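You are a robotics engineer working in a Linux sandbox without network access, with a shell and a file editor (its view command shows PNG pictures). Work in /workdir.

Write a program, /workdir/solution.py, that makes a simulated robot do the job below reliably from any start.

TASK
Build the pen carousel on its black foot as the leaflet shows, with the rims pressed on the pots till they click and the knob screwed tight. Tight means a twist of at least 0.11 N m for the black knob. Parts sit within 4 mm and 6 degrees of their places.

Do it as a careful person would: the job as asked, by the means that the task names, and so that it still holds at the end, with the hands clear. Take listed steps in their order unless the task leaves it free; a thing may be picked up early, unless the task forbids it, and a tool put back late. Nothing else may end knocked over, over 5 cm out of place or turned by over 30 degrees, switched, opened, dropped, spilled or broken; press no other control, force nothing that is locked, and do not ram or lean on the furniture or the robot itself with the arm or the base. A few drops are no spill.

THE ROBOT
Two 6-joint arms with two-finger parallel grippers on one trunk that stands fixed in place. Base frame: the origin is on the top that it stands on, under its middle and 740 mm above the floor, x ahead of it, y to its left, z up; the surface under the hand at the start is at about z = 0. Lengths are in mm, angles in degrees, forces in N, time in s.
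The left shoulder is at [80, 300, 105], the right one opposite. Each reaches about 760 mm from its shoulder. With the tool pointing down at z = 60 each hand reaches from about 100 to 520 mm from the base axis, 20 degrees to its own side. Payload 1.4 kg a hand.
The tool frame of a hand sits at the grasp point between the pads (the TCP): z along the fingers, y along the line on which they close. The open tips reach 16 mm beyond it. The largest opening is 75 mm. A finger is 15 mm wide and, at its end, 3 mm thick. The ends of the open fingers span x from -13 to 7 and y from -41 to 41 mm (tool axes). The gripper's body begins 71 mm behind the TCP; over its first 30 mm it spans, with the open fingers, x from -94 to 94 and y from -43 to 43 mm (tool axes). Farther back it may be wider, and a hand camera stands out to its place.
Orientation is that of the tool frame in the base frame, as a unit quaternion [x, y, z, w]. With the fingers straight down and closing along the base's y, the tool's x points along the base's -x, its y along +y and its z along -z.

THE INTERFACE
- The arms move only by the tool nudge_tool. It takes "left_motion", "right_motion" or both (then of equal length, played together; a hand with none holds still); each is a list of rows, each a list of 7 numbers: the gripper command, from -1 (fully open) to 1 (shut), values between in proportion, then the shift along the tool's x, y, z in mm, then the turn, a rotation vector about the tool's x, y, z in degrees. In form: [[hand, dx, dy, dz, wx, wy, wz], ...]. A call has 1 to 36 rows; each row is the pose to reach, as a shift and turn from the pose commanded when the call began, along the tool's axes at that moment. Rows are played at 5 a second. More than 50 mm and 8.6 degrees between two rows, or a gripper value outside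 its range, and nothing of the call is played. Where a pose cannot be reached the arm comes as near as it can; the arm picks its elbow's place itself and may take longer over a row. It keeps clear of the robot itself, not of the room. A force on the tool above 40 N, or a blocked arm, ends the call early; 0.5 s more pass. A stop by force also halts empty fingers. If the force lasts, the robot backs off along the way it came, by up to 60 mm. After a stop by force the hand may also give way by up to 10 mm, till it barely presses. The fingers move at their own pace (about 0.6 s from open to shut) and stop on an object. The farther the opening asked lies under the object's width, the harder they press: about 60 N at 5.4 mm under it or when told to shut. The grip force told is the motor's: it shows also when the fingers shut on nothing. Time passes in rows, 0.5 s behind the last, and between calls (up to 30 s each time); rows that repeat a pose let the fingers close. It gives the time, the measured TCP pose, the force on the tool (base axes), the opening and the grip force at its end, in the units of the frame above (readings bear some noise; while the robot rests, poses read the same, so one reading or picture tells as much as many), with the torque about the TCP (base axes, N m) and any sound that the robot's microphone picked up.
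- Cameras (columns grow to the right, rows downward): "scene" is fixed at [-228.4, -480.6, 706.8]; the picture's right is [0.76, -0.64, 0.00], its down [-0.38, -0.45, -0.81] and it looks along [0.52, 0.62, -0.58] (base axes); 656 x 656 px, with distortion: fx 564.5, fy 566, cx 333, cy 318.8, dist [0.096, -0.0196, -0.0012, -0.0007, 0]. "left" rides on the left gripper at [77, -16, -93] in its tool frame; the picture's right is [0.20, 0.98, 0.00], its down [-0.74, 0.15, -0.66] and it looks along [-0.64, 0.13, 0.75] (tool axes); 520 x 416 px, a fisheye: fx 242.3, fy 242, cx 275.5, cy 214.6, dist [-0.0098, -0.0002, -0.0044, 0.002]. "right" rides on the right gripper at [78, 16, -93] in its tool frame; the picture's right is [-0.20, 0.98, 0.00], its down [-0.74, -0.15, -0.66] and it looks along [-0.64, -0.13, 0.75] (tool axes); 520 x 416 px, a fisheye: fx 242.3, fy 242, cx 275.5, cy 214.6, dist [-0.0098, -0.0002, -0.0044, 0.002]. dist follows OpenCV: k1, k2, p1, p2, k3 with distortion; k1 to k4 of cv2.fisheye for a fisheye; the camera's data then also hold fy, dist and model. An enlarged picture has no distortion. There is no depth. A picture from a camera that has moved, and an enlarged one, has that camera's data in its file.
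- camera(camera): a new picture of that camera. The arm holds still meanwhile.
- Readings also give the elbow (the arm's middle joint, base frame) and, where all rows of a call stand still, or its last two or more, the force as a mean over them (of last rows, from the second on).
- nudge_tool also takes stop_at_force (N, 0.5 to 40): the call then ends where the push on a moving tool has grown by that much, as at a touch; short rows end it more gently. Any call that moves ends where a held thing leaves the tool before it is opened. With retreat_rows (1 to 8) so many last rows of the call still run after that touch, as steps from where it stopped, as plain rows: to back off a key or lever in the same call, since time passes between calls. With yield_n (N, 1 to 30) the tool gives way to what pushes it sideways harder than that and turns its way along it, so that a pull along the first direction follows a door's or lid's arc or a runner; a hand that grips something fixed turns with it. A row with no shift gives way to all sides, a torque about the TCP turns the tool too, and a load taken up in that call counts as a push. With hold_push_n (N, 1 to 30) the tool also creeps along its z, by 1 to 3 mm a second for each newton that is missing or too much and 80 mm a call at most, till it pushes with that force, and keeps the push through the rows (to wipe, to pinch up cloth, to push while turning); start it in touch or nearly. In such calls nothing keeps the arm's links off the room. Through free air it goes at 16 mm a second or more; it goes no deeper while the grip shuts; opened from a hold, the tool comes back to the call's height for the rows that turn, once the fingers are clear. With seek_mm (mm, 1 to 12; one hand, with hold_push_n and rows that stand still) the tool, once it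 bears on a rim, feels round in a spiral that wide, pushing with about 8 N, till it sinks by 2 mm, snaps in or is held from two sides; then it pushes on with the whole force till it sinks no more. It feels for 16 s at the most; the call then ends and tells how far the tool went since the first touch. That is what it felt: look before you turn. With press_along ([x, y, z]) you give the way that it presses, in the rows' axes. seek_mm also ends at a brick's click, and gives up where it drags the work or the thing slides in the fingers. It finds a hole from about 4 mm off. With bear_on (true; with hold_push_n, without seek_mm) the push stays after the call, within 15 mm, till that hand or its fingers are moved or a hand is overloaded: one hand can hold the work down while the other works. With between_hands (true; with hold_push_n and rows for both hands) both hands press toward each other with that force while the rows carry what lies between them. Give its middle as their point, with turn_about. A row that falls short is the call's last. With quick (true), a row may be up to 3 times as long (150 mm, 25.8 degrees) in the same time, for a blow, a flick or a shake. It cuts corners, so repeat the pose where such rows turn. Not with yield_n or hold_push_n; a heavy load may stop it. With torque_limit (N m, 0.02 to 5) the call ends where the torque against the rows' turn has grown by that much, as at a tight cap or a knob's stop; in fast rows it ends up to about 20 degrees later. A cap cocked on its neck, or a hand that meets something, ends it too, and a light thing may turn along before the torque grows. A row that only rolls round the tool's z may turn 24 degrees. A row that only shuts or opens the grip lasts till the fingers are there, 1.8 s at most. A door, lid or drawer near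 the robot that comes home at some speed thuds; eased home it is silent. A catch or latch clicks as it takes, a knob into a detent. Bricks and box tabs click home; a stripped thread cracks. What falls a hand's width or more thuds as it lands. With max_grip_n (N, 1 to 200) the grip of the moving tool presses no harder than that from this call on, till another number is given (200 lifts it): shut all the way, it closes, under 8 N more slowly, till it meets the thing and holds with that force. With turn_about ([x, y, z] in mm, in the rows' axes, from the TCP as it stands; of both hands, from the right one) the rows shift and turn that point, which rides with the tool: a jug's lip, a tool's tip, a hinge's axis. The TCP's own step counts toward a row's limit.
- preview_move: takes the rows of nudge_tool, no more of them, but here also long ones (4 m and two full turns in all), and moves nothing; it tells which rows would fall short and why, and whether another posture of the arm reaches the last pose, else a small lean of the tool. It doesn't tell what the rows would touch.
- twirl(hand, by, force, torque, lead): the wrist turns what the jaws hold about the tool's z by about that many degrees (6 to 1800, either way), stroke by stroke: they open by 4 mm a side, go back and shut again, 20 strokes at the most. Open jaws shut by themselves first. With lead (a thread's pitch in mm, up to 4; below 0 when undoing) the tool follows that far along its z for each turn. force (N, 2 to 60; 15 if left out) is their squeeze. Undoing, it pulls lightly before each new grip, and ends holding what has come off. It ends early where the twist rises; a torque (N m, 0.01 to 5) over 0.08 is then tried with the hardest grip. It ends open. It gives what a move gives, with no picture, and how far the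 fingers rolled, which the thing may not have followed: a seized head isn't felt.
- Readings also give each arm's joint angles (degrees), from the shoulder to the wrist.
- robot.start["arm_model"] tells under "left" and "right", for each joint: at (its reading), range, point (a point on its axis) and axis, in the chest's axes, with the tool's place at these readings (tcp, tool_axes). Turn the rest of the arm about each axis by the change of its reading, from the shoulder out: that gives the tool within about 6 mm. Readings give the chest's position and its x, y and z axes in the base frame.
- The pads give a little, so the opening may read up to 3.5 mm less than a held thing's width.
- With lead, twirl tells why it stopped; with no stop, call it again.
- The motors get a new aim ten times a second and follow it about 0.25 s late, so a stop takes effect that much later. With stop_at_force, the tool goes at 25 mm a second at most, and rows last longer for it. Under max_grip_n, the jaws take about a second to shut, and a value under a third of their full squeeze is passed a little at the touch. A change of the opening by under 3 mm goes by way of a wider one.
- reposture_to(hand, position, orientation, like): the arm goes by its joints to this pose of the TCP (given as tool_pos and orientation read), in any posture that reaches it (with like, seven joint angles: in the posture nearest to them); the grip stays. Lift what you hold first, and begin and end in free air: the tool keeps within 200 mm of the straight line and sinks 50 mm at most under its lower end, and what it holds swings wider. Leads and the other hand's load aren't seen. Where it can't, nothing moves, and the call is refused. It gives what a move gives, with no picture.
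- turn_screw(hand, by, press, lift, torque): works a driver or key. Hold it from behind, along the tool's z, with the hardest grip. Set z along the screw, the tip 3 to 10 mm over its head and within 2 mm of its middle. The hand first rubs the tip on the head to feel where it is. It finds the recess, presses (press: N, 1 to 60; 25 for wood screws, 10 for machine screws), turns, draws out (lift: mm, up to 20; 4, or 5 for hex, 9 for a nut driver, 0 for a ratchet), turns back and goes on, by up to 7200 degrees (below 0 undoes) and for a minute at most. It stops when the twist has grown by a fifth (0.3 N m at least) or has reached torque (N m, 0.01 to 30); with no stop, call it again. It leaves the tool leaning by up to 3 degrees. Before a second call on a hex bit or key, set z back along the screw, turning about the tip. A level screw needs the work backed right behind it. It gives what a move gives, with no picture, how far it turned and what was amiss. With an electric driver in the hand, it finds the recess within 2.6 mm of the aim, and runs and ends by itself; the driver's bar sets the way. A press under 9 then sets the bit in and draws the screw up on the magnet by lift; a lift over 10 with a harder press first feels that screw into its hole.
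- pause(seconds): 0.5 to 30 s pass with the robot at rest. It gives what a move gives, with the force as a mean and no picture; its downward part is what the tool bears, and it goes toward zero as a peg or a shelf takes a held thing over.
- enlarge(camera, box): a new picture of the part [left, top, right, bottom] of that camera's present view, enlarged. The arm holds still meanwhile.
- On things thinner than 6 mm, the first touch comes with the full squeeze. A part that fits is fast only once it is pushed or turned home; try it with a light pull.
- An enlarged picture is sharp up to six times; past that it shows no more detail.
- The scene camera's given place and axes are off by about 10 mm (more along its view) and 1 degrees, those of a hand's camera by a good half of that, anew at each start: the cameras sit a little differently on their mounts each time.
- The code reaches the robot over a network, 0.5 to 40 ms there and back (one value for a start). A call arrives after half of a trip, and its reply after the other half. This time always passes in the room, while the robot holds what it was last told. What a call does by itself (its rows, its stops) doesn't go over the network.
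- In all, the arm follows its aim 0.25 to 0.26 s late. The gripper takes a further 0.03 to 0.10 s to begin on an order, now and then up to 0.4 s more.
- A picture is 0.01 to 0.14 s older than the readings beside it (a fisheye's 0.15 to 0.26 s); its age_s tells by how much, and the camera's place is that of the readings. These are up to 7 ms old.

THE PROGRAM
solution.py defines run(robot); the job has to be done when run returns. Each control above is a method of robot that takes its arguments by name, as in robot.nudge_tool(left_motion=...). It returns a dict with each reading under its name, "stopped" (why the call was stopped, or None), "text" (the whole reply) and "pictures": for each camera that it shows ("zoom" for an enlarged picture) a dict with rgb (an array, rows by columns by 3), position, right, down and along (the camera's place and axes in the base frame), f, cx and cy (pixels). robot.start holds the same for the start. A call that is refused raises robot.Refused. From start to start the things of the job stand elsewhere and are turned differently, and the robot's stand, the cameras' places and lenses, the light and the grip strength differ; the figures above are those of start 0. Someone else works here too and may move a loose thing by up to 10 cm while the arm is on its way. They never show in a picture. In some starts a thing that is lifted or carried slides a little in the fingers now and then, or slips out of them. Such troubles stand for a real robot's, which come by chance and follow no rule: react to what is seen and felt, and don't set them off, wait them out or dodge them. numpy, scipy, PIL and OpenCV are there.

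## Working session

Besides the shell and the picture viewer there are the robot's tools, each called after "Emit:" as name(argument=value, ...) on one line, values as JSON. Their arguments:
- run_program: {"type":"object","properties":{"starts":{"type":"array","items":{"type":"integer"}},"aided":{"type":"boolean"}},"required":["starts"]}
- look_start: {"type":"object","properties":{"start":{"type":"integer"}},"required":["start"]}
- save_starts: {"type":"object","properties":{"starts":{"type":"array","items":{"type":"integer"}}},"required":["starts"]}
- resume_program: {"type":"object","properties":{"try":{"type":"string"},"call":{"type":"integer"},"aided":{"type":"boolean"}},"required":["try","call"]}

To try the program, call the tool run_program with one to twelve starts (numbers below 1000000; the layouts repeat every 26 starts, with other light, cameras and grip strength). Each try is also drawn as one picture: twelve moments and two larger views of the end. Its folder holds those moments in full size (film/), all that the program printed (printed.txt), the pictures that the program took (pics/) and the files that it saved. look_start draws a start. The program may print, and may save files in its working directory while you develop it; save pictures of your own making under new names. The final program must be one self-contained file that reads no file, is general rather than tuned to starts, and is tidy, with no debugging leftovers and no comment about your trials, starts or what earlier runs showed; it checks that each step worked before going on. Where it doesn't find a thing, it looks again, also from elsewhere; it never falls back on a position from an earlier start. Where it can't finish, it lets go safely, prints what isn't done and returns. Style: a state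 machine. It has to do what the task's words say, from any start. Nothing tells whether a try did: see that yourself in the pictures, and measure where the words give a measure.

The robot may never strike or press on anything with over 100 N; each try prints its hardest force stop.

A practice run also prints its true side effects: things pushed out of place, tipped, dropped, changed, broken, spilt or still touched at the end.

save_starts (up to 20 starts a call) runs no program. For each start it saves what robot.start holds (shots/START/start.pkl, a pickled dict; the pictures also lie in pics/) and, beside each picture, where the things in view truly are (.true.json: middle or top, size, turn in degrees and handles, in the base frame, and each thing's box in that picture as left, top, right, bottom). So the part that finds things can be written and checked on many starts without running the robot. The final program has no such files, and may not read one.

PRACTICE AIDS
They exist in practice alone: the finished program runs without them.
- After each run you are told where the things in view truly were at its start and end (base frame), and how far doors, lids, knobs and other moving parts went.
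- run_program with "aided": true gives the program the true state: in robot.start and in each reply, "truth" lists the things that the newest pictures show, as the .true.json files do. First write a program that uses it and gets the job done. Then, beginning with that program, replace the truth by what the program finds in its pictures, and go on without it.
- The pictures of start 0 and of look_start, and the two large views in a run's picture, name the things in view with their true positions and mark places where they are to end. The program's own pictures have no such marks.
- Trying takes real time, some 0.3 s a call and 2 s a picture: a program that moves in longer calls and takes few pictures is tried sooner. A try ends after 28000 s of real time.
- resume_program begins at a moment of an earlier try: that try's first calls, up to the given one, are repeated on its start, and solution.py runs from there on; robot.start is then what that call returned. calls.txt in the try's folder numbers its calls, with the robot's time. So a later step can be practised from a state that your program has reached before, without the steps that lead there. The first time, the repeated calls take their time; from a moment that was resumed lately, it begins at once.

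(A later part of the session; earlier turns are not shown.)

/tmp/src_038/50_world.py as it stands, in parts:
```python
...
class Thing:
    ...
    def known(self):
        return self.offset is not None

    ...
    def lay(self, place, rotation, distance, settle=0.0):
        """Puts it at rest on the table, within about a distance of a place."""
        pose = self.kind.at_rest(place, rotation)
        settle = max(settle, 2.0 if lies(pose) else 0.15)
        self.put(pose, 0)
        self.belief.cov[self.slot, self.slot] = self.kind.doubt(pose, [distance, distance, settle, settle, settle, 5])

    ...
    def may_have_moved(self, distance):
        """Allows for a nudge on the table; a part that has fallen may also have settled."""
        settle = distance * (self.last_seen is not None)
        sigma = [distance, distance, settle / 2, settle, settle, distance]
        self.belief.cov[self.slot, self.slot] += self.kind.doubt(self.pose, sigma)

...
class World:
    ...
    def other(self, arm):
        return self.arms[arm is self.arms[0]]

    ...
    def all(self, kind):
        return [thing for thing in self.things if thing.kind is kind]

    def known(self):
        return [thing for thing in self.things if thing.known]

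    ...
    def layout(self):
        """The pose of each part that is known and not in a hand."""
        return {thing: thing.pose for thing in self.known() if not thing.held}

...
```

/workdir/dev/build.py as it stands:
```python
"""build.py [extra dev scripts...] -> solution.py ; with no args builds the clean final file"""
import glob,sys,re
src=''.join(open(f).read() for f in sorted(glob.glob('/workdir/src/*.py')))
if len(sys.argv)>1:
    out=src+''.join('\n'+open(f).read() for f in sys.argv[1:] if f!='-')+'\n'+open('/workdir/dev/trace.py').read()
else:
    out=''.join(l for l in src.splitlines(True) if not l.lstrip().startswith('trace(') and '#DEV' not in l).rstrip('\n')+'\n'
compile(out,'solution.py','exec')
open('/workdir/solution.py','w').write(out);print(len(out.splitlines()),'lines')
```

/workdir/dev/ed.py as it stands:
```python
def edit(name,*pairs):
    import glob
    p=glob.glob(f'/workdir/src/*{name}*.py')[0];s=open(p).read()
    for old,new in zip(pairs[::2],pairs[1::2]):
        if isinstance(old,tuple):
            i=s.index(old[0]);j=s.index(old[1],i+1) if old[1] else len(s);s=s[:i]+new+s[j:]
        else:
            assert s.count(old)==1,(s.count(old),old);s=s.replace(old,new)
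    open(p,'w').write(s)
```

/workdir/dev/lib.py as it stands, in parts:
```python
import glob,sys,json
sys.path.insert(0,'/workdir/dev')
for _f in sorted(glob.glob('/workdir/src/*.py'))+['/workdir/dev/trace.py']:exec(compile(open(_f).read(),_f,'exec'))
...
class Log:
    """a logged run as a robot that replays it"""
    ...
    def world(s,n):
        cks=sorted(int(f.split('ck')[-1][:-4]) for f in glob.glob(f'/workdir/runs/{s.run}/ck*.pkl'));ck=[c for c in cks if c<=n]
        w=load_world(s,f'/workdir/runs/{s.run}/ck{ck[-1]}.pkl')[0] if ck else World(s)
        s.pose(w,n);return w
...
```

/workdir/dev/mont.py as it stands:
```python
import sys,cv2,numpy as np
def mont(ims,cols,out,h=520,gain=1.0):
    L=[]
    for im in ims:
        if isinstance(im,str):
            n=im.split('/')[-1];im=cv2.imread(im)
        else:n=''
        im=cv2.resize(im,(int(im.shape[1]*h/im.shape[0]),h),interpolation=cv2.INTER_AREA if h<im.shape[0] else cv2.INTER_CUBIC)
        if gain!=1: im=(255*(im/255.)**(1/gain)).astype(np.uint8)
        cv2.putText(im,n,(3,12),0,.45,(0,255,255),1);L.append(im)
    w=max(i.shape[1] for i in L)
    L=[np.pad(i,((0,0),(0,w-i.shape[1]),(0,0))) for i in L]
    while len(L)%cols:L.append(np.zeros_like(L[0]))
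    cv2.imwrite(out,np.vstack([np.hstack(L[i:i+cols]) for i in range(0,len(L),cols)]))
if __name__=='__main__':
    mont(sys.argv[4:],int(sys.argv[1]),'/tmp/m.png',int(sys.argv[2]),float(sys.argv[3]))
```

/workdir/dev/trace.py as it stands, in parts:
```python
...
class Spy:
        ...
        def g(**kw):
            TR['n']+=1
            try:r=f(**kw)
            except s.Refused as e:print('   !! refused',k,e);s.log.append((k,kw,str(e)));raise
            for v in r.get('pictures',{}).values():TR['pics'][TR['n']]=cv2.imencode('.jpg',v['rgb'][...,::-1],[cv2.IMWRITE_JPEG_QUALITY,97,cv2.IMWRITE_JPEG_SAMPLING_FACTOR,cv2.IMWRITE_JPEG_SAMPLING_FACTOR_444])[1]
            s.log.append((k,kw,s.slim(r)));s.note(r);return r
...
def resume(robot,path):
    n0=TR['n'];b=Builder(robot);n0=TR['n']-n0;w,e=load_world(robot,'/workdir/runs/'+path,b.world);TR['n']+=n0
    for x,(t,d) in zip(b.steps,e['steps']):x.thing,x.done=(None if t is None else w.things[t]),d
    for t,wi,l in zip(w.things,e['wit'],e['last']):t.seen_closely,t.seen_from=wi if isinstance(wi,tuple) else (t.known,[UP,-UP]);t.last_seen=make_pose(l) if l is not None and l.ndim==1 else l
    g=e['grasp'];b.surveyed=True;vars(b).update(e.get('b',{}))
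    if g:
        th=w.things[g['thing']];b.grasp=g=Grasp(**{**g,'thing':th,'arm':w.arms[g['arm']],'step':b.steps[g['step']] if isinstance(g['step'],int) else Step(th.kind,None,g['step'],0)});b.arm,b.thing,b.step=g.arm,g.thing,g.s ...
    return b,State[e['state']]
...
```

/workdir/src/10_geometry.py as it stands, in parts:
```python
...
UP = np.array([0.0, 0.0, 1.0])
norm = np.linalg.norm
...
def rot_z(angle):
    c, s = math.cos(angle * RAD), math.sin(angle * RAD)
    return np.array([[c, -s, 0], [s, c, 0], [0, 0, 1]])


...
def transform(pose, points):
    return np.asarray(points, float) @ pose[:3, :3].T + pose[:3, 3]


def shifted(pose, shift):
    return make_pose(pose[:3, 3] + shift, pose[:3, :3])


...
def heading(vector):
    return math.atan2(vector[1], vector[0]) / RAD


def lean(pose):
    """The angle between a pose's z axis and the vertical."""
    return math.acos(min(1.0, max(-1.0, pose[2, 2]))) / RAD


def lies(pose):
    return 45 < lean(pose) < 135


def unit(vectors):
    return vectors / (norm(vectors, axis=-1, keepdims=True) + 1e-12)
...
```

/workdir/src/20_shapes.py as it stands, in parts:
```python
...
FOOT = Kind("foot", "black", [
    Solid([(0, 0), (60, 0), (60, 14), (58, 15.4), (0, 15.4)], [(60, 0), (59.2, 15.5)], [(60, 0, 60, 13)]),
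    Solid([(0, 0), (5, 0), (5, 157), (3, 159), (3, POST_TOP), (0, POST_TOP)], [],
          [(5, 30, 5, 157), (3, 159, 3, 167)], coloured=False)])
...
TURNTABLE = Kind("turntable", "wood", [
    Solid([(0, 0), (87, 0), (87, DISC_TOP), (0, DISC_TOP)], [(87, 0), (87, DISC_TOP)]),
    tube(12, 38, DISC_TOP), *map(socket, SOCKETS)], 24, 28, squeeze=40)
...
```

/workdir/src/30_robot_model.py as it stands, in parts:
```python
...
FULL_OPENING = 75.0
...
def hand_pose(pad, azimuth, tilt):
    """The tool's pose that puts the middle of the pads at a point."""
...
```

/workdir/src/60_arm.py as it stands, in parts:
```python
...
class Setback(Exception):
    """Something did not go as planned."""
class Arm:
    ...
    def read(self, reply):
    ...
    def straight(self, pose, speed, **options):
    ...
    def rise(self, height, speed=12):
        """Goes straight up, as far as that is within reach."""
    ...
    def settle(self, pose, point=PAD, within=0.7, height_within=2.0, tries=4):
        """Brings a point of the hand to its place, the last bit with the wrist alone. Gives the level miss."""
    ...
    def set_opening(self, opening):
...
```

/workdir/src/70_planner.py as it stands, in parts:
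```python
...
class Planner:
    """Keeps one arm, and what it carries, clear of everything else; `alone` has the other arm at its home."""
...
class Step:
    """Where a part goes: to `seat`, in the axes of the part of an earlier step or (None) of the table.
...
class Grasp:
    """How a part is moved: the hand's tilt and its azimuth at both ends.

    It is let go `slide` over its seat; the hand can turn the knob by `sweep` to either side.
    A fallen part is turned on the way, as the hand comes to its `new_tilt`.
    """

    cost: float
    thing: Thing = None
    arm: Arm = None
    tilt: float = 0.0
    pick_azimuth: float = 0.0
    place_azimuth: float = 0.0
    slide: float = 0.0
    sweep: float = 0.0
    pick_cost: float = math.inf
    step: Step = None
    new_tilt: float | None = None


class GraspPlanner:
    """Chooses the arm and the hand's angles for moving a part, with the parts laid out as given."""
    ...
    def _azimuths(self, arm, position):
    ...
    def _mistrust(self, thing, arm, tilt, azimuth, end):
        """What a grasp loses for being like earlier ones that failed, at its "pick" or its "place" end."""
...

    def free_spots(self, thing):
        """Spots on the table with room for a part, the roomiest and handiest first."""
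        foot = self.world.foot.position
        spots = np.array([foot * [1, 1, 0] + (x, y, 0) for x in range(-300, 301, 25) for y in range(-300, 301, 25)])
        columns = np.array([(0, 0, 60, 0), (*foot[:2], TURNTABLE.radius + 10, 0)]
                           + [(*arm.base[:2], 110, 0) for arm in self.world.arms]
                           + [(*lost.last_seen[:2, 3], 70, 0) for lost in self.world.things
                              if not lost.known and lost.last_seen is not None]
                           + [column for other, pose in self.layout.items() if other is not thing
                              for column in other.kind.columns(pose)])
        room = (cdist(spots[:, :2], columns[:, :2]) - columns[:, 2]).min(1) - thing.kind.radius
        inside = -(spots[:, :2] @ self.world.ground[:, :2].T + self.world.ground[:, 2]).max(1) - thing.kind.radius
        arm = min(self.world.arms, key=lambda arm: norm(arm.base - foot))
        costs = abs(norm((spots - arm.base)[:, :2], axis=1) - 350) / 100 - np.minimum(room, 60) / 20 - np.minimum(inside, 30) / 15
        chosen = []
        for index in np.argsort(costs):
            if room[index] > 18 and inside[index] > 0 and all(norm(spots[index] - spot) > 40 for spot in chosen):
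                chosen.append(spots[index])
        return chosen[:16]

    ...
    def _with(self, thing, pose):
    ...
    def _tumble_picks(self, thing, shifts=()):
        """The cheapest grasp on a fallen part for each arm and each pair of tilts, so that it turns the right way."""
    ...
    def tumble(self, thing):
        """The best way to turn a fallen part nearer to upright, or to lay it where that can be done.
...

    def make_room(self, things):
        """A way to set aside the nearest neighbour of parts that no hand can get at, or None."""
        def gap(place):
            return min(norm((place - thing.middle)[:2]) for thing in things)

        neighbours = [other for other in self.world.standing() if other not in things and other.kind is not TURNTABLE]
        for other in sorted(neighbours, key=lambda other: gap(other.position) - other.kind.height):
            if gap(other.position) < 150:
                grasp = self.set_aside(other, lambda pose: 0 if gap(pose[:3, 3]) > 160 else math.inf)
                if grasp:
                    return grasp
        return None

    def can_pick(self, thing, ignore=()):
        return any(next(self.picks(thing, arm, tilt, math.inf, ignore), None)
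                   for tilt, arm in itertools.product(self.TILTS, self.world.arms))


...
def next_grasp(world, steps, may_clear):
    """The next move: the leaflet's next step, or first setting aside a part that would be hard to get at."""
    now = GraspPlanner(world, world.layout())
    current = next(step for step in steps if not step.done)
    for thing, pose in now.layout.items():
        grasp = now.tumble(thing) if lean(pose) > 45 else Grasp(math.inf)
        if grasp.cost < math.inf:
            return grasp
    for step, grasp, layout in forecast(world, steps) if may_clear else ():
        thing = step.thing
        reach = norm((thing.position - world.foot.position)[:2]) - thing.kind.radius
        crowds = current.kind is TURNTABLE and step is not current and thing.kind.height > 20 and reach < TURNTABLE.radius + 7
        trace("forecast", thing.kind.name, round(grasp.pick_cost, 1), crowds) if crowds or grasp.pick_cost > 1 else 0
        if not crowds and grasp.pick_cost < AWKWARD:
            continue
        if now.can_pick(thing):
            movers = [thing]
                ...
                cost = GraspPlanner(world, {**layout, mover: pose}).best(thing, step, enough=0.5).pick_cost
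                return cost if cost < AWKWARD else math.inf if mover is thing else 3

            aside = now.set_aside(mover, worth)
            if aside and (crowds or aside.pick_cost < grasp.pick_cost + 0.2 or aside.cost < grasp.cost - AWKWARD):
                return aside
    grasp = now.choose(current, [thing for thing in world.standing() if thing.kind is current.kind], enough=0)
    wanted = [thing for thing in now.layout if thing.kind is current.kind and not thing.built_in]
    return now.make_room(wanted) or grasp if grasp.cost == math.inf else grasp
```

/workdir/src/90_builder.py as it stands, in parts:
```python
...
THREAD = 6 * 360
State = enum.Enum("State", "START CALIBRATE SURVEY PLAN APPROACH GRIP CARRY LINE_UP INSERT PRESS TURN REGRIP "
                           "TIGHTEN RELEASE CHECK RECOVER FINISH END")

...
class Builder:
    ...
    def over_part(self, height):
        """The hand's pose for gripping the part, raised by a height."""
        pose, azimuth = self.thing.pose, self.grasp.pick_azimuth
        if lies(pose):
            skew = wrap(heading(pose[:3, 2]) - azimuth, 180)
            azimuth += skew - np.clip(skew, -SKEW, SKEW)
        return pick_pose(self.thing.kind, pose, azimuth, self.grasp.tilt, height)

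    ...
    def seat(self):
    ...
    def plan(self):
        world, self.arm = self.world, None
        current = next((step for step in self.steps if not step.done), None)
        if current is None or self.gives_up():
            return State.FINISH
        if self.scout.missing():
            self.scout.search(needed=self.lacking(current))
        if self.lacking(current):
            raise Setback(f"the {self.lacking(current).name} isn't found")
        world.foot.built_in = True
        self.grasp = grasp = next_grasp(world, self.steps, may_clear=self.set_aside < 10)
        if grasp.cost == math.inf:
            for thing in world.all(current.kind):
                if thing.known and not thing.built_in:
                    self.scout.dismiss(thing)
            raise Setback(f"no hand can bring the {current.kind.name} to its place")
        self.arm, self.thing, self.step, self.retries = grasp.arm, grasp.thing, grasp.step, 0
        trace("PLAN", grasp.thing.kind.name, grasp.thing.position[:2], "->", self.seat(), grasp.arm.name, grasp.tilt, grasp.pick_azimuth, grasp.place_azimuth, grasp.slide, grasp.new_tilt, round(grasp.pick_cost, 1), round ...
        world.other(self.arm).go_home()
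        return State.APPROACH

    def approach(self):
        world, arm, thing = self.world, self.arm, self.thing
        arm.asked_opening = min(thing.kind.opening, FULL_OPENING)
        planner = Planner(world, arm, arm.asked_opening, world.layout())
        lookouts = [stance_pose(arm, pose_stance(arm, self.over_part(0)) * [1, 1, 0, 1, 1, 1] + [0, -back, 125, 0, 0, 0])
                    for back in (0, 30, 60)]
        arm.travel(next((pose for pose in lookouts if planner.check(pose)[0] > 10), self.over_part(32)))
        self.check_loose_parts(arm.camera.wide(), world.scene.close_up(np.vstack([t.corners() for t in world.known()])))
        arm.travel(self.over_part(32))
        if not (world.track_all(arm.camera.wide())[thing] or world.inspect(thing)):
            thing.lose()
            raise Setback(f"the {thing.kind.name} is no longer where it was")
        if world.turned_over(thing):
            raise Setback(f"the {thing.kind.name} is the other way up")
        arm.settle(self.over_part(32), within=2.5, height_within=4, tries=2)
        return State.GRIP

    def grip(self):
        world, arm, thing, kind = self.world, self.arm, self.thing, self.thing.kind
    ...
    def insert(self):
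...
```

View /tmp/m.png

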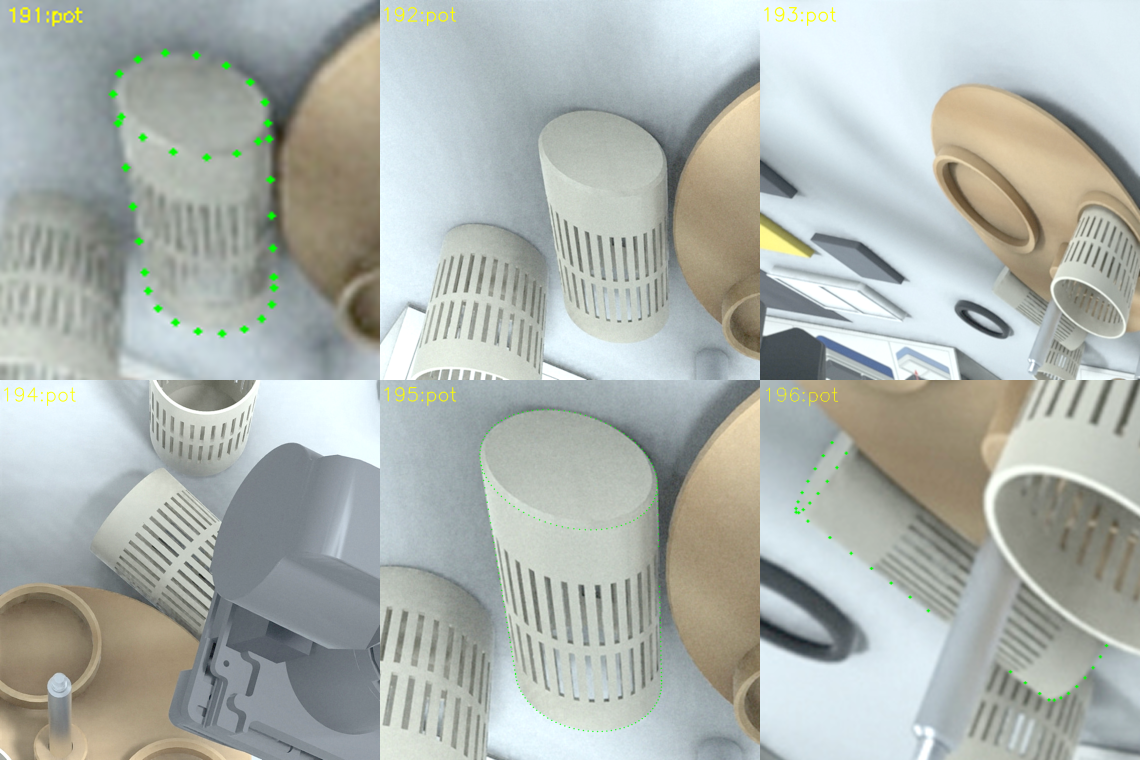

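```bash
cd /workdir && cp -r src /tmp/src_before_shove && cat > /tmp/e5.py <<'EOF'
import sys; sys.path.insert(0,'/workdir/dev')
from ed import edit
edit('planner','''    A fallen part is turned on the way, as the hand comes to its `new_tilt`.
''','''    A fallen part is turned on the way, as the hand comes to its `new_tilt`.
    With `stroke`, the shut fingers only shove it, going between these two points as seen from its middle.
''','''    new_tilt: float | None = None
''','''    new_tilt: float | None = None
    stroke: np.ndarray | None = None
''','''    def make_room(self, things):
''','''    def _shifts(self, thing):
        """Yields shifts over the table that bring a part to where it can be picked up, and no nearer to others."""
        kind, pose = thing.kind, self.layout[thing]
        columns, own = self._columns(thing), np.array(list(kind.columns(pose)))[:, :2]

        def gaps(shift):
            return np.r_[cdist(own + shift[:2], columns[:, :2]).min(0) - columns[:, 2] - kind.radius,
                         self._inside(own + shift[:2]).min() + 10]

        for angle in range(0, 360, 180 if lies(pose) else 30):
            for length in range(15, 100, 15):
                shift = rot_z(heading(pose[:3, 2]) + angle) @ [length, 0, 0]
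                if (gaps(shift) < np.minimum(gaps(0 * shift), 8) - 4).any():
                    break
                if length > 15 and self._with(thing, shifted(pose, shift - 15 * unit(shift))).can_pick(thing):
                    yield shift
                    break

    def shove(self, thing):
        """The best way to shove a part out of a place where the fingers cannot get round it."""
        kind, pose, best = thing.kind, self.layout[thing], Grasp(math.inf)
        middle = transform(pose, kind.middle)
        for shift, arm in itertools.product(self._shifts(thing), self.world.arms):
            before, during = (Planner(self.world, arm, 0, self.layout, but, alone=True) for but in ((), (thing,)))
            way, level = unit(shift), max(11 - middle[2], 0) * UP
            touch = level + way * ((transform(pose, kind.skin) - middle) @ way).min() - 6 * way
            for tilt, (azimuth, cost), back in itertools.product((0, 20, 40), self._azimuths(arm, middle), (12, 25, 40)):
                stroke = np.array([touch - back * way, touch + shift])
                poses = [hand_pose(middle + pad, azimuth, tilt) for pad in np.linspace(*stroke, 6)]
                cost += norm(shift) / 50 + back / 20 + self._mistrust(thing, arm, tilt, azimuth, "pick")
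                if cost < best.cost:
                    cost += before.cost(shifted(poses[0], height * UP) for height in (0, 32))
                if cost < best.cost:
                    cost += during.cost(poses + [shifted(poses[-1], 50 * UP)])
                if cost < best.cost:
                    best = Grasp(cost, thing, arm, tilt, azimuth, step=Step(kind, None, middle + shift, 0), stroke=stroke)
        return best

    def make_room(self, things):
''','''    def free_spots(self, thing):
''','''    def _columns(self, but):
        """Upright cylinders that cover the robot's stands and all parts but one."""
        return np.array([(0, 0, 60, 0)] + [(*arm.base[:2], 110, 0) for arm in self.world.arms]
                        + [column for other, pose in self.layout.items() if other is not but
                           for column in other.kind.columns(pose)])

    def _inside(self, points):
        """How far points lie inside the ground that the parts have taken up."""
        return -(points[:, :2] @ self.world.ground[:, :2].T + self.world.ground[:, 2]).max(1)

    def free_spots(self, thing):
''',('''        columns = np.array([(0, 0, 60, 0), (*foot[:2]''','''        room = (cdist'''),'''        columns = np.array([*self._columns(thing), (*foot[:2], TURNTABLE.radius + 10, 0)]
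                           + [(*lost.last_seen[:2, 3], 70, 0) for lost in self.world.things
                              if not lost.known and lost.last_seen is not None])
''','''        inside = -(spots[:, :2] @ self.world.ground[:, :2].T + self.world.ground[:, 2]).max(1) - thing.kind.radius
''','''        inside = self._inside(spots) - thing.kind.radius
''','''    def can_pick(self, thing, ignore=()):
        return any(''','''    def can_pick(self, thing, ignore=()):
        if lean(self.layout[thing]) > 45:
            return bool(self._tumble_picks(thing, self.SHIFTS))
        return any(''','''    return now.make_room(wanted) or grasp if grasp.cost == math.inf else grasp
''','''    if grasp.cost == math.inf:
        grasp = min((now.shove(thing) for thing in wanted), key=lambda grasp: grasp.cost)
    return grasp if grasp.cost < math.inf else now.make_room(wanted) or grasp
''','''    for thing, pose in now.layout.items():
        grasp = now.tumble(thing) if lean(pose) > 45 else Grasp(math.inf)
        if grasp.cost < math.inf:
            return grasp
''','''    fallen = [thing for thing, pose in now.layout.items() if lean(pose) > 45]
    for move, thing in itertools.product((now.tumble, now.shove)[:1 + may_clear], fallen):
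        grasp = move(thing)
        if grasp.cost < math.inf:
            return grasp
''')
edit('builder','''"START CALIBRATE SURVEY PLAN APPROACH GRIP CARRY LINE_UP INSERT PRESS TURN REGRIP "
                           "TIGHTEN''','''"START CALIBRATE SURVEY PLAN APPROACH SHOVE GRIP CARRY LINE_UP INSERT PRESS TURN "
                           "REGRIP TIGHTEN''',
'''        """The hand's pose for gripping the part, raised by a height."""
        pose, azimuth = self.thing.pose, self.grasp.pick_azimuth
''','''        """The hand's pose for gripping or shoving the part, raised by a height."""
        pose, azimuth = self.thing.pose, self.grasp.pick_azimuth
        if self.grasp.stroke is not None:
            return hand_pose(self.thing.middle + self.grasp.stroke[0] + height * UP, azimuth, self.grasp.tilt)
''','''        world, arm, thing = self.world, self.arm, self.thing
        arm.asked_opening = min(thing.kind.opening, FULL_OPENING)
''','''        world, arm, thing, grips = self.world, self.arm, self.thing, self.grasp.stroke is None
        arm.asked_opening = min(thing.kind.opening, FULL_OPENING) if grips else 0
''','''        return State.GRIP

''','''        return State.GRIP if grips else State.SHOVE

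    def shove(self):
        arm, thing, (start, end) = self.arm, self.thing, self.grasp.stroke
        pose = self.over_part(0)
        arm.straight(pose, 8, free=False)
        if arm.settle(pose, within=2, tries=2) > 4:
            raise Setback(f"the fingers don't get behind the {thing.kind.name}")
        arm.straight(shifted(pose, end - start), 5, free=False)
        arm.straight(shifted(pose, end - start - 10 * unit(end - start)), 8, free=False)
        arm.rise(50)
        self.world.failed_grasps.append(self.grasp)
        thing.lay(self.seat(), thing.pose[:3, :3], 12)
        thing.may_have_moved(6)
        return State.CHECK

''')
EOF
python3 /tmp/e5.py; ls runs/045_start122/*.pkl; cat > dev/shove0.py <<'EOF'
exec(open('/workdir/dev/lib.py').read())
trace=lambda *a:0
L=Log(sys.argv[1])
for n in map(int,sys.argv[2:]):
    w=L.world(n);now=GraspPlanner(w,w.layout())
    for t,p in now.layout.items():
        if lean(p)>45:
            t0=time.time();print(n,t.kind.name,t.middle,heading(p[:3,2]),'tumble',now.tumble(t).cost,list(now._shifts(t)));g=now.shove(t)
            print('  ',g.cost,g.arm and g.arm.name,g.tilt,g.pick_azimuth,g.stroke,time.time()-t0)
EOF
python3 dev/shove0.py 045_start122 196 222 244
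```

```text
runs/045_start122/ck118.pkl
runs/045_start122/ck143.pkl
runs/045_start122/ck172.pkl
runs/045_start122/ck186.pkl
runs/045_start122/ck188.pkl
runs/045_start122/ck222.pkl
runs/045_start122/ck244.pkl
runs/045_start122/ck248.pkl
runs/045_start122/ck252.pkl
runs/045_start122/ck256.pkl
runs/045_start122/ck260.pkl
runs/045_start122/ck264.pkl
runs/045_start122/ck268.pkl
runs/045_start122/ck272.pkl
runs/045_start122/ck276.pkl
runs/045_start122/ck280.pkl
runs/045_start122/ck45.pkl
runs/045_start122/ck66.pkl
runs/045_start122/ck98.pkl
runs/045_start122/log.pkl
222 pot [371.86  30.23  24.45] 31.904989571734728 tumble inf [array([25.47, 15.86,  0.  ]), array([-50.94, -31.71,   0.  ])]
   3.4572424738313137 right 40 210 [[-75.42 -46.96   0.  ]
 [-16.    -9.96   0.  ]] 1.6552765369415283
```

```bash
cd /workdir && cat > dev/x6.py <<'EOF'

def run(robot):
    b,s=resume(robot,'045_start122/ck222.pkl')
    del b.steps[5:]
    b.run(s)
EOF
python3 dev/build.py dev/x6.py; grep -v '^      \[' runs/045_start119/trace.txt | grep -B5 -A14 'Setback' | grep -v 'STATE\|settle\|flip' | cut -c1-170 
```

```text
2736 lines
  #138 t=235 pad [ 0.33 -0.01 27.96]
  #141 t=239 travel left [-22.1  212.9  210.11  37.1   34.83   0.16] [23, 20, 4]
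   !! call 142 stopped in row 10 (left hand): the held thing left the tool; the commanded pose is now the measured one ['stopped in row 10 (left hand): the held thing lef
Setback: the turntable has slipped out of the fingers
  #146 t=247 found turntable [325.18 367.34   8.53] 0 64
  #148 t=247 PLAN turntable [327.58 372.17] -> [257.88 219.86  28.  ] left 35 180 180 40 None 0.0 1.5
  #148 t=247 travel left [ 15.08 277.15 125.   -15.08  35.    -0.  ] [16]
  #151 t=256 travel left [ 15.11 277.09  60.01 -15.11  35.    -0.  ] [7]
  #155 t=261 pad [-0.29  0.96 27.85]
--
  #372 t=572 pad [-0.84  0.55 54.73]
  #375 t=577 travel left [-22.12 212.46 236.84  37.12  35.27  -0.39] [18, 21]
   !! call 376 stopped in row 12 (left hand): the held thing left the tool; the commanded pose is now the measured one ['heard: thud', 'stopped in row 12 (left hand): the
Setback: the sleeve has slipped out of the fingers
  #380 t=586 found sleeve [397.97  97.29  34.17] 0 91
  #382 t=586 PLAN sleeve [399.84  99.41] -> [257.75 220.39  66.05] left 35 165 195 0 None 0.0 3.2
  #382 t=586 travel left [-30.57 394.66 125.    15.57  35.     0.  ] [17]
  #385 t=595 travel left [-30.57 394.63  88.03  15.57  35.    -0.  ] [4]
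  #389 t=600 pad [-0.76 -0.82 54.98]
```

Emit:
resume_program(try="045_start122", call=222, aided=true)

```text
start 122: the program ran to its end; ended at 514 s after 132 calls; force stops 0; side effects: none; picture: runs/046_start122/film.png
truly, at the start (base frame, mm): blue bearing ring middle [187.0, 231.0, 6.0], turned 45.0 degrees; wooden turntable middle [323.0, 289.0, 19.0], turned -94.0 degrees; long silver sleeve middle [410.0, 131.0, 31.0], turned 109.0 degrees; red clip dish middle [469.0, 233.0, 8.0], turned 179.0 degrees; brass collar middle [452.0, 291.0, 13.0], turned -14.0 degrees; small pen pot middle [183.0, 108.0, 43.0], turned -123.0 degrees; small pen pot middle [346.0, -45.0, 43.0], turned 149.0 degrees; small pen pot middle [456.0, 15.0, 43.0], turned 167.0 degrees; black knob middle [108.0, 137.0, 13.0], turned 72.0 degrees; black pot rim middle [224.0, -98.0, 6.0], turned -93.0 degrees; black pot rim middle [175.0, 3.0, 6.0], turned -162.0 degrees; black pot rim middle [447.0, -103.0, 6.0], turned -164.0 degrees; yellow foam core middle [365.0, -290.0, 7.0], turned -90.0 degrees; white sole plate middle [445.0, -290.0, 9.0], turned -90.0 degrees; grey felt pad middle [380.0, -182.0, 7.0], turned -90.0 degrees; eraser shell middle [285.0, -290.0, 10.0], turned -90.0 degrees
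truly, at the end (base frame, mm): wooden turntable middle [300.0, 120.0, 47.0], turned -94.0 degrees; long silver sleeve middle [448.0, 147.0, 31.0], turned 109.0 degrees; red clip dish middle [469.0, 233.0, 8.0], turned 179.0 degrees; brass collar middle [452.0, 291.0, 13.0], turned -14.0 degrees; small pen pot middle [275.0, 169.0, 77.0], turned -64.0 degrees; small pen pot middle [355.0, 116.0, 77.0], turned 111.0 degrees; small pen pot middle [268.0, 74.0, 77.0], turned 151.0 degrees; black knob middle [108.0, 137.0, 13.0], turned 72.0 degrees; black pot rim middle [224.0, -98.0, 6.0], turned -93.0 degrees; black pot rim middle [175.0, 3.0, 6.0], turned -162.0 degrees; black pot rim middle [447.0, -103.0, 6.0], turned -164.0 degrees; round magnet middle [210.0, -220.0, 6.0], turned 90.0 degrees; round magnet middle [210.0, -275.0, 6.0], turned 90.0 degrees; eraser shell middle [285.0, -290.0, 10.0], turned -90.0 degrees; grey felt pad middle [300.0, -182.0, 7.0], turned -90.0 degrees; round magnet middle [210.0, -330.0, 6.0], turned 90.0 degrees
real 287 cpu 44 calls 354 t 512.9
```

```bash
cd /workdir && grep -v '^      \[' runs/046_start122/trace.txt | grep -v 'STATE\|settle\|flip\|travel' | cut -c1-170 | head -48
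```

```text
  #224 t=0 PLAN pot [335.79   7.77] -> [397.33  46.08  24.45] right 40 210 0.0 0.0 None inf 3.5
      truth pot 409 50 24 tilt 88 yaw 122 z -13 62 err -6.2 -6.7 -0.7 lean 88.8 
      truth foot 300 120 84 tilt 0 yaw -90 z 0 168 err -6.5 -4.8 -0.2 lean 0.1 
  #237 t=352 PLAN pot [365.7   22.53] -> [293.28 290.17   0.  ] left 0 209.27664088184036 150 0.0 0 inf 17.6
  #252 t=380 pad [-0.26 -0.08 49.47]
      truth pot 408 48 56 tilt 89 yaw 122 z 19 92 err -7.6 -6.9 -0.8 lean 88.5 
      truth pot 296 294 39 tilt 89 yaw 62 z 2 76 err -1.9 -4.4 0.6 lean 88.8 
      truth pot 296 294 39 tilt 89 yaw 62 z 2 76 err -1.9 -4.4 0.6 lean 88.8 
  #261 t=400 down 0 1.0 [-0.55  0.53  0.28] [0.2 0.2 0.4]
      truth pot 296 293 24 tilt 88 yaw 63 z -13 62 err -2.4 -4.1 1.5 lean 87.9 
      truth foot 300 120 84 tilt 0 yaw -90 z 0 168 err -6.5 -4.9 -0.2 lean 0.1 
  #264 t=403 PLAN pot [256.7  309.96] -> [343.27 290.14   0.  ] left -15 150.23470046305792 180 0.0 65.0 inf 2.0
  #273 t=414 pad [-0.03 -0.41 76.44]
      truth pot 305 289 57 tilt 88 yaw 63 z 19 94 err -1.5 -5.3 0.3 lean 88.6 
      truth pot 344 296 56 tilt 9 yaw 129 z 9 104 err -1.5 -5.8 1.0 lean 8.6 
      truth pot 344 296 56 tilt 9 yaw 129 z 9 104 err -1.5 -5.8 1.0 lean 8.6 
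  #280 t=426 down 0 1.0 [-0.51  0.39 -0.22] [-0.3  0.1  0.6]
      truth pot 335 297 43 tilt 0 yaw 128 z 0 85 err 3.6 -6.5 -0.4 lean 0.3 
      truth foot 300 120 84 tilt 0 yaw -90 z 0 168 err -5.2 -5.3 -0.2 lean 0.1 
  #283 t=430 PLAN pot [338.51 290.74] -> [349.55 109.36  33.17] left 20 180 165 0 None 0.0 0.4
  #294 t=442 pad [-0.41  0.11 76.29]
   !! call 296 stopped in row 8 (left hand): the held thing left the tool; the commanded pose is now the measured one ['stopped in row 8 (left hand): the held thing left 
Setback: the pot has slipped out of the fingers
  #300 t=451 found pot [267.36 160.94  38.23] 164 71
  #303 t=451 forecast pot 3.7 False
  #303 t=451 PLAN pot [261.85 165.91] -> [345.38 289.46   0.  ] left 30 150 180 0 None 2.7 2.9
Setback: the pot is no longer where it was
  #313 t=468 found pot [341.91 300.79  36.69] 0 95
  #318 t=468 PLAN pot [339.8  300.49] -> [350.23 109.06  33.21] left 20 180 165 0 None 0.0 0.4
  #329 t=486 pad [-0.6  -1.02 76.05]
      truth pot 339 309 74 tilt 0 yaw 127 z 31 116 err 2.0 -7.0 -0.2 lean 0.3 
      truth pot 354 117 99 tilt 1 yaw 112 z 56 142 err -4.0 -7.3 0.5 lean 0.9 
      truth turntable 300 120 47 tilt 0 yaw -93 z 28 66 err -4.4 -5.6 -0.6 lean 0.4 
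      truth pot 354 117 93 tilt 0 yaw 111 z 51 136 err -3.8 -7.3 0.9 lean 0.3 
      truth turntable 300 120 47 tilt 0 yaw -93 z 28 66 err -4.4 -5.6 -0.6 lean 0.3 
  #342 t=504 down 0 1 [-0.71 -0.7  -0.31] [-0.1 -1.2 -0.1]
  #344 t=504 off [0.63 0.68 0.27] 0.18324420229926622
      truth pot 354 116 77 tilt 0 yaw 111 z 34 119 err -3.1 -6.4 0.1 lean 0.2 
      truth pot 355 116 77 tilt 0 yaw 111 z 34 119 err -4.4 -7.0 -0.7 lean 0.4 
      truth foot 300 120 84 tilt 0 yaw -90 z 0 168 err -4.4 -5.5 -0.2 lean 0.1 
      truth turntable 300 120 47 tilt 0 yaw -94 z 28 66 err -5.0 -5.6 -0.5 lean 0.8 
      truth pot 355 116 77 tilt 0 yaw 111 z 34 119 err -4.9 -7.1 -1.0 lean 0.3 
      truth pot 268 74 77 tilt 0 yaw 151 z 34 119 err -6.0 -4.8 0.2 lean 0.6 
      truth pot 275 169 77 tilt 0 yaw -64 z 34 119 err -3.5 -5.1 -0.1 lean 0.3 
      truth rim 224 -98 6 tilt 0 yaw -93 z 0 12 err -11.1 -3.9 0.0 lean 0.1 
      truth rim 447 -103 6 tilt 0 yaw -164 z 0 12 err -11.3 -9.9 -0.0 lean 0.3 
      truth rim 175 3 6 tilt 0 yaw -162 z 0 12 err -7.8 -2.2 -0.3 lean 0.1 
      truth sleeve 448 147 31 tilt 0 yaw 109 z 0 62 err -3.6 -10.1 -0.2 lean 0.3 
```

```bash
cd /workdir && cat > /tmp/e6.py <<'EOF'
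import sys; sys.path.insert(0,'/workdir/dev')
from ed import edit
edit('scout',('''        """Whether another part is there.''','''    def _repeats'''),'''        """Whether another part is there, or a like one over it. A fallen part may lie on the wide, flat ones."""
        fallen = any(thing.last_seen is not None for thing in self.world.all(kind))
        share = 0.5 if fallen else 0.8
        return any(norm((thing.middle - middle) * [1, 1, thing.kind is not kind]) < share * (thing.kind.radius + kind.radius)
                   for thing in self.world.known()
                   if thing is not but and not (fallen and thing.kind in (FOOT, TURNTABLE)))

''')
EOF
python3 /tmp/e6.py; cat > dev/x13.py <<'EOF'

class Short(Builder):
    def turn(s):
        s.arm.set_opening(45);s.arm.rise(60);return State.END
def run(robot):
    Short(robot).run()
EOF
python3 dev/build.py dev/x13.py
```

```text
2738 lines
```

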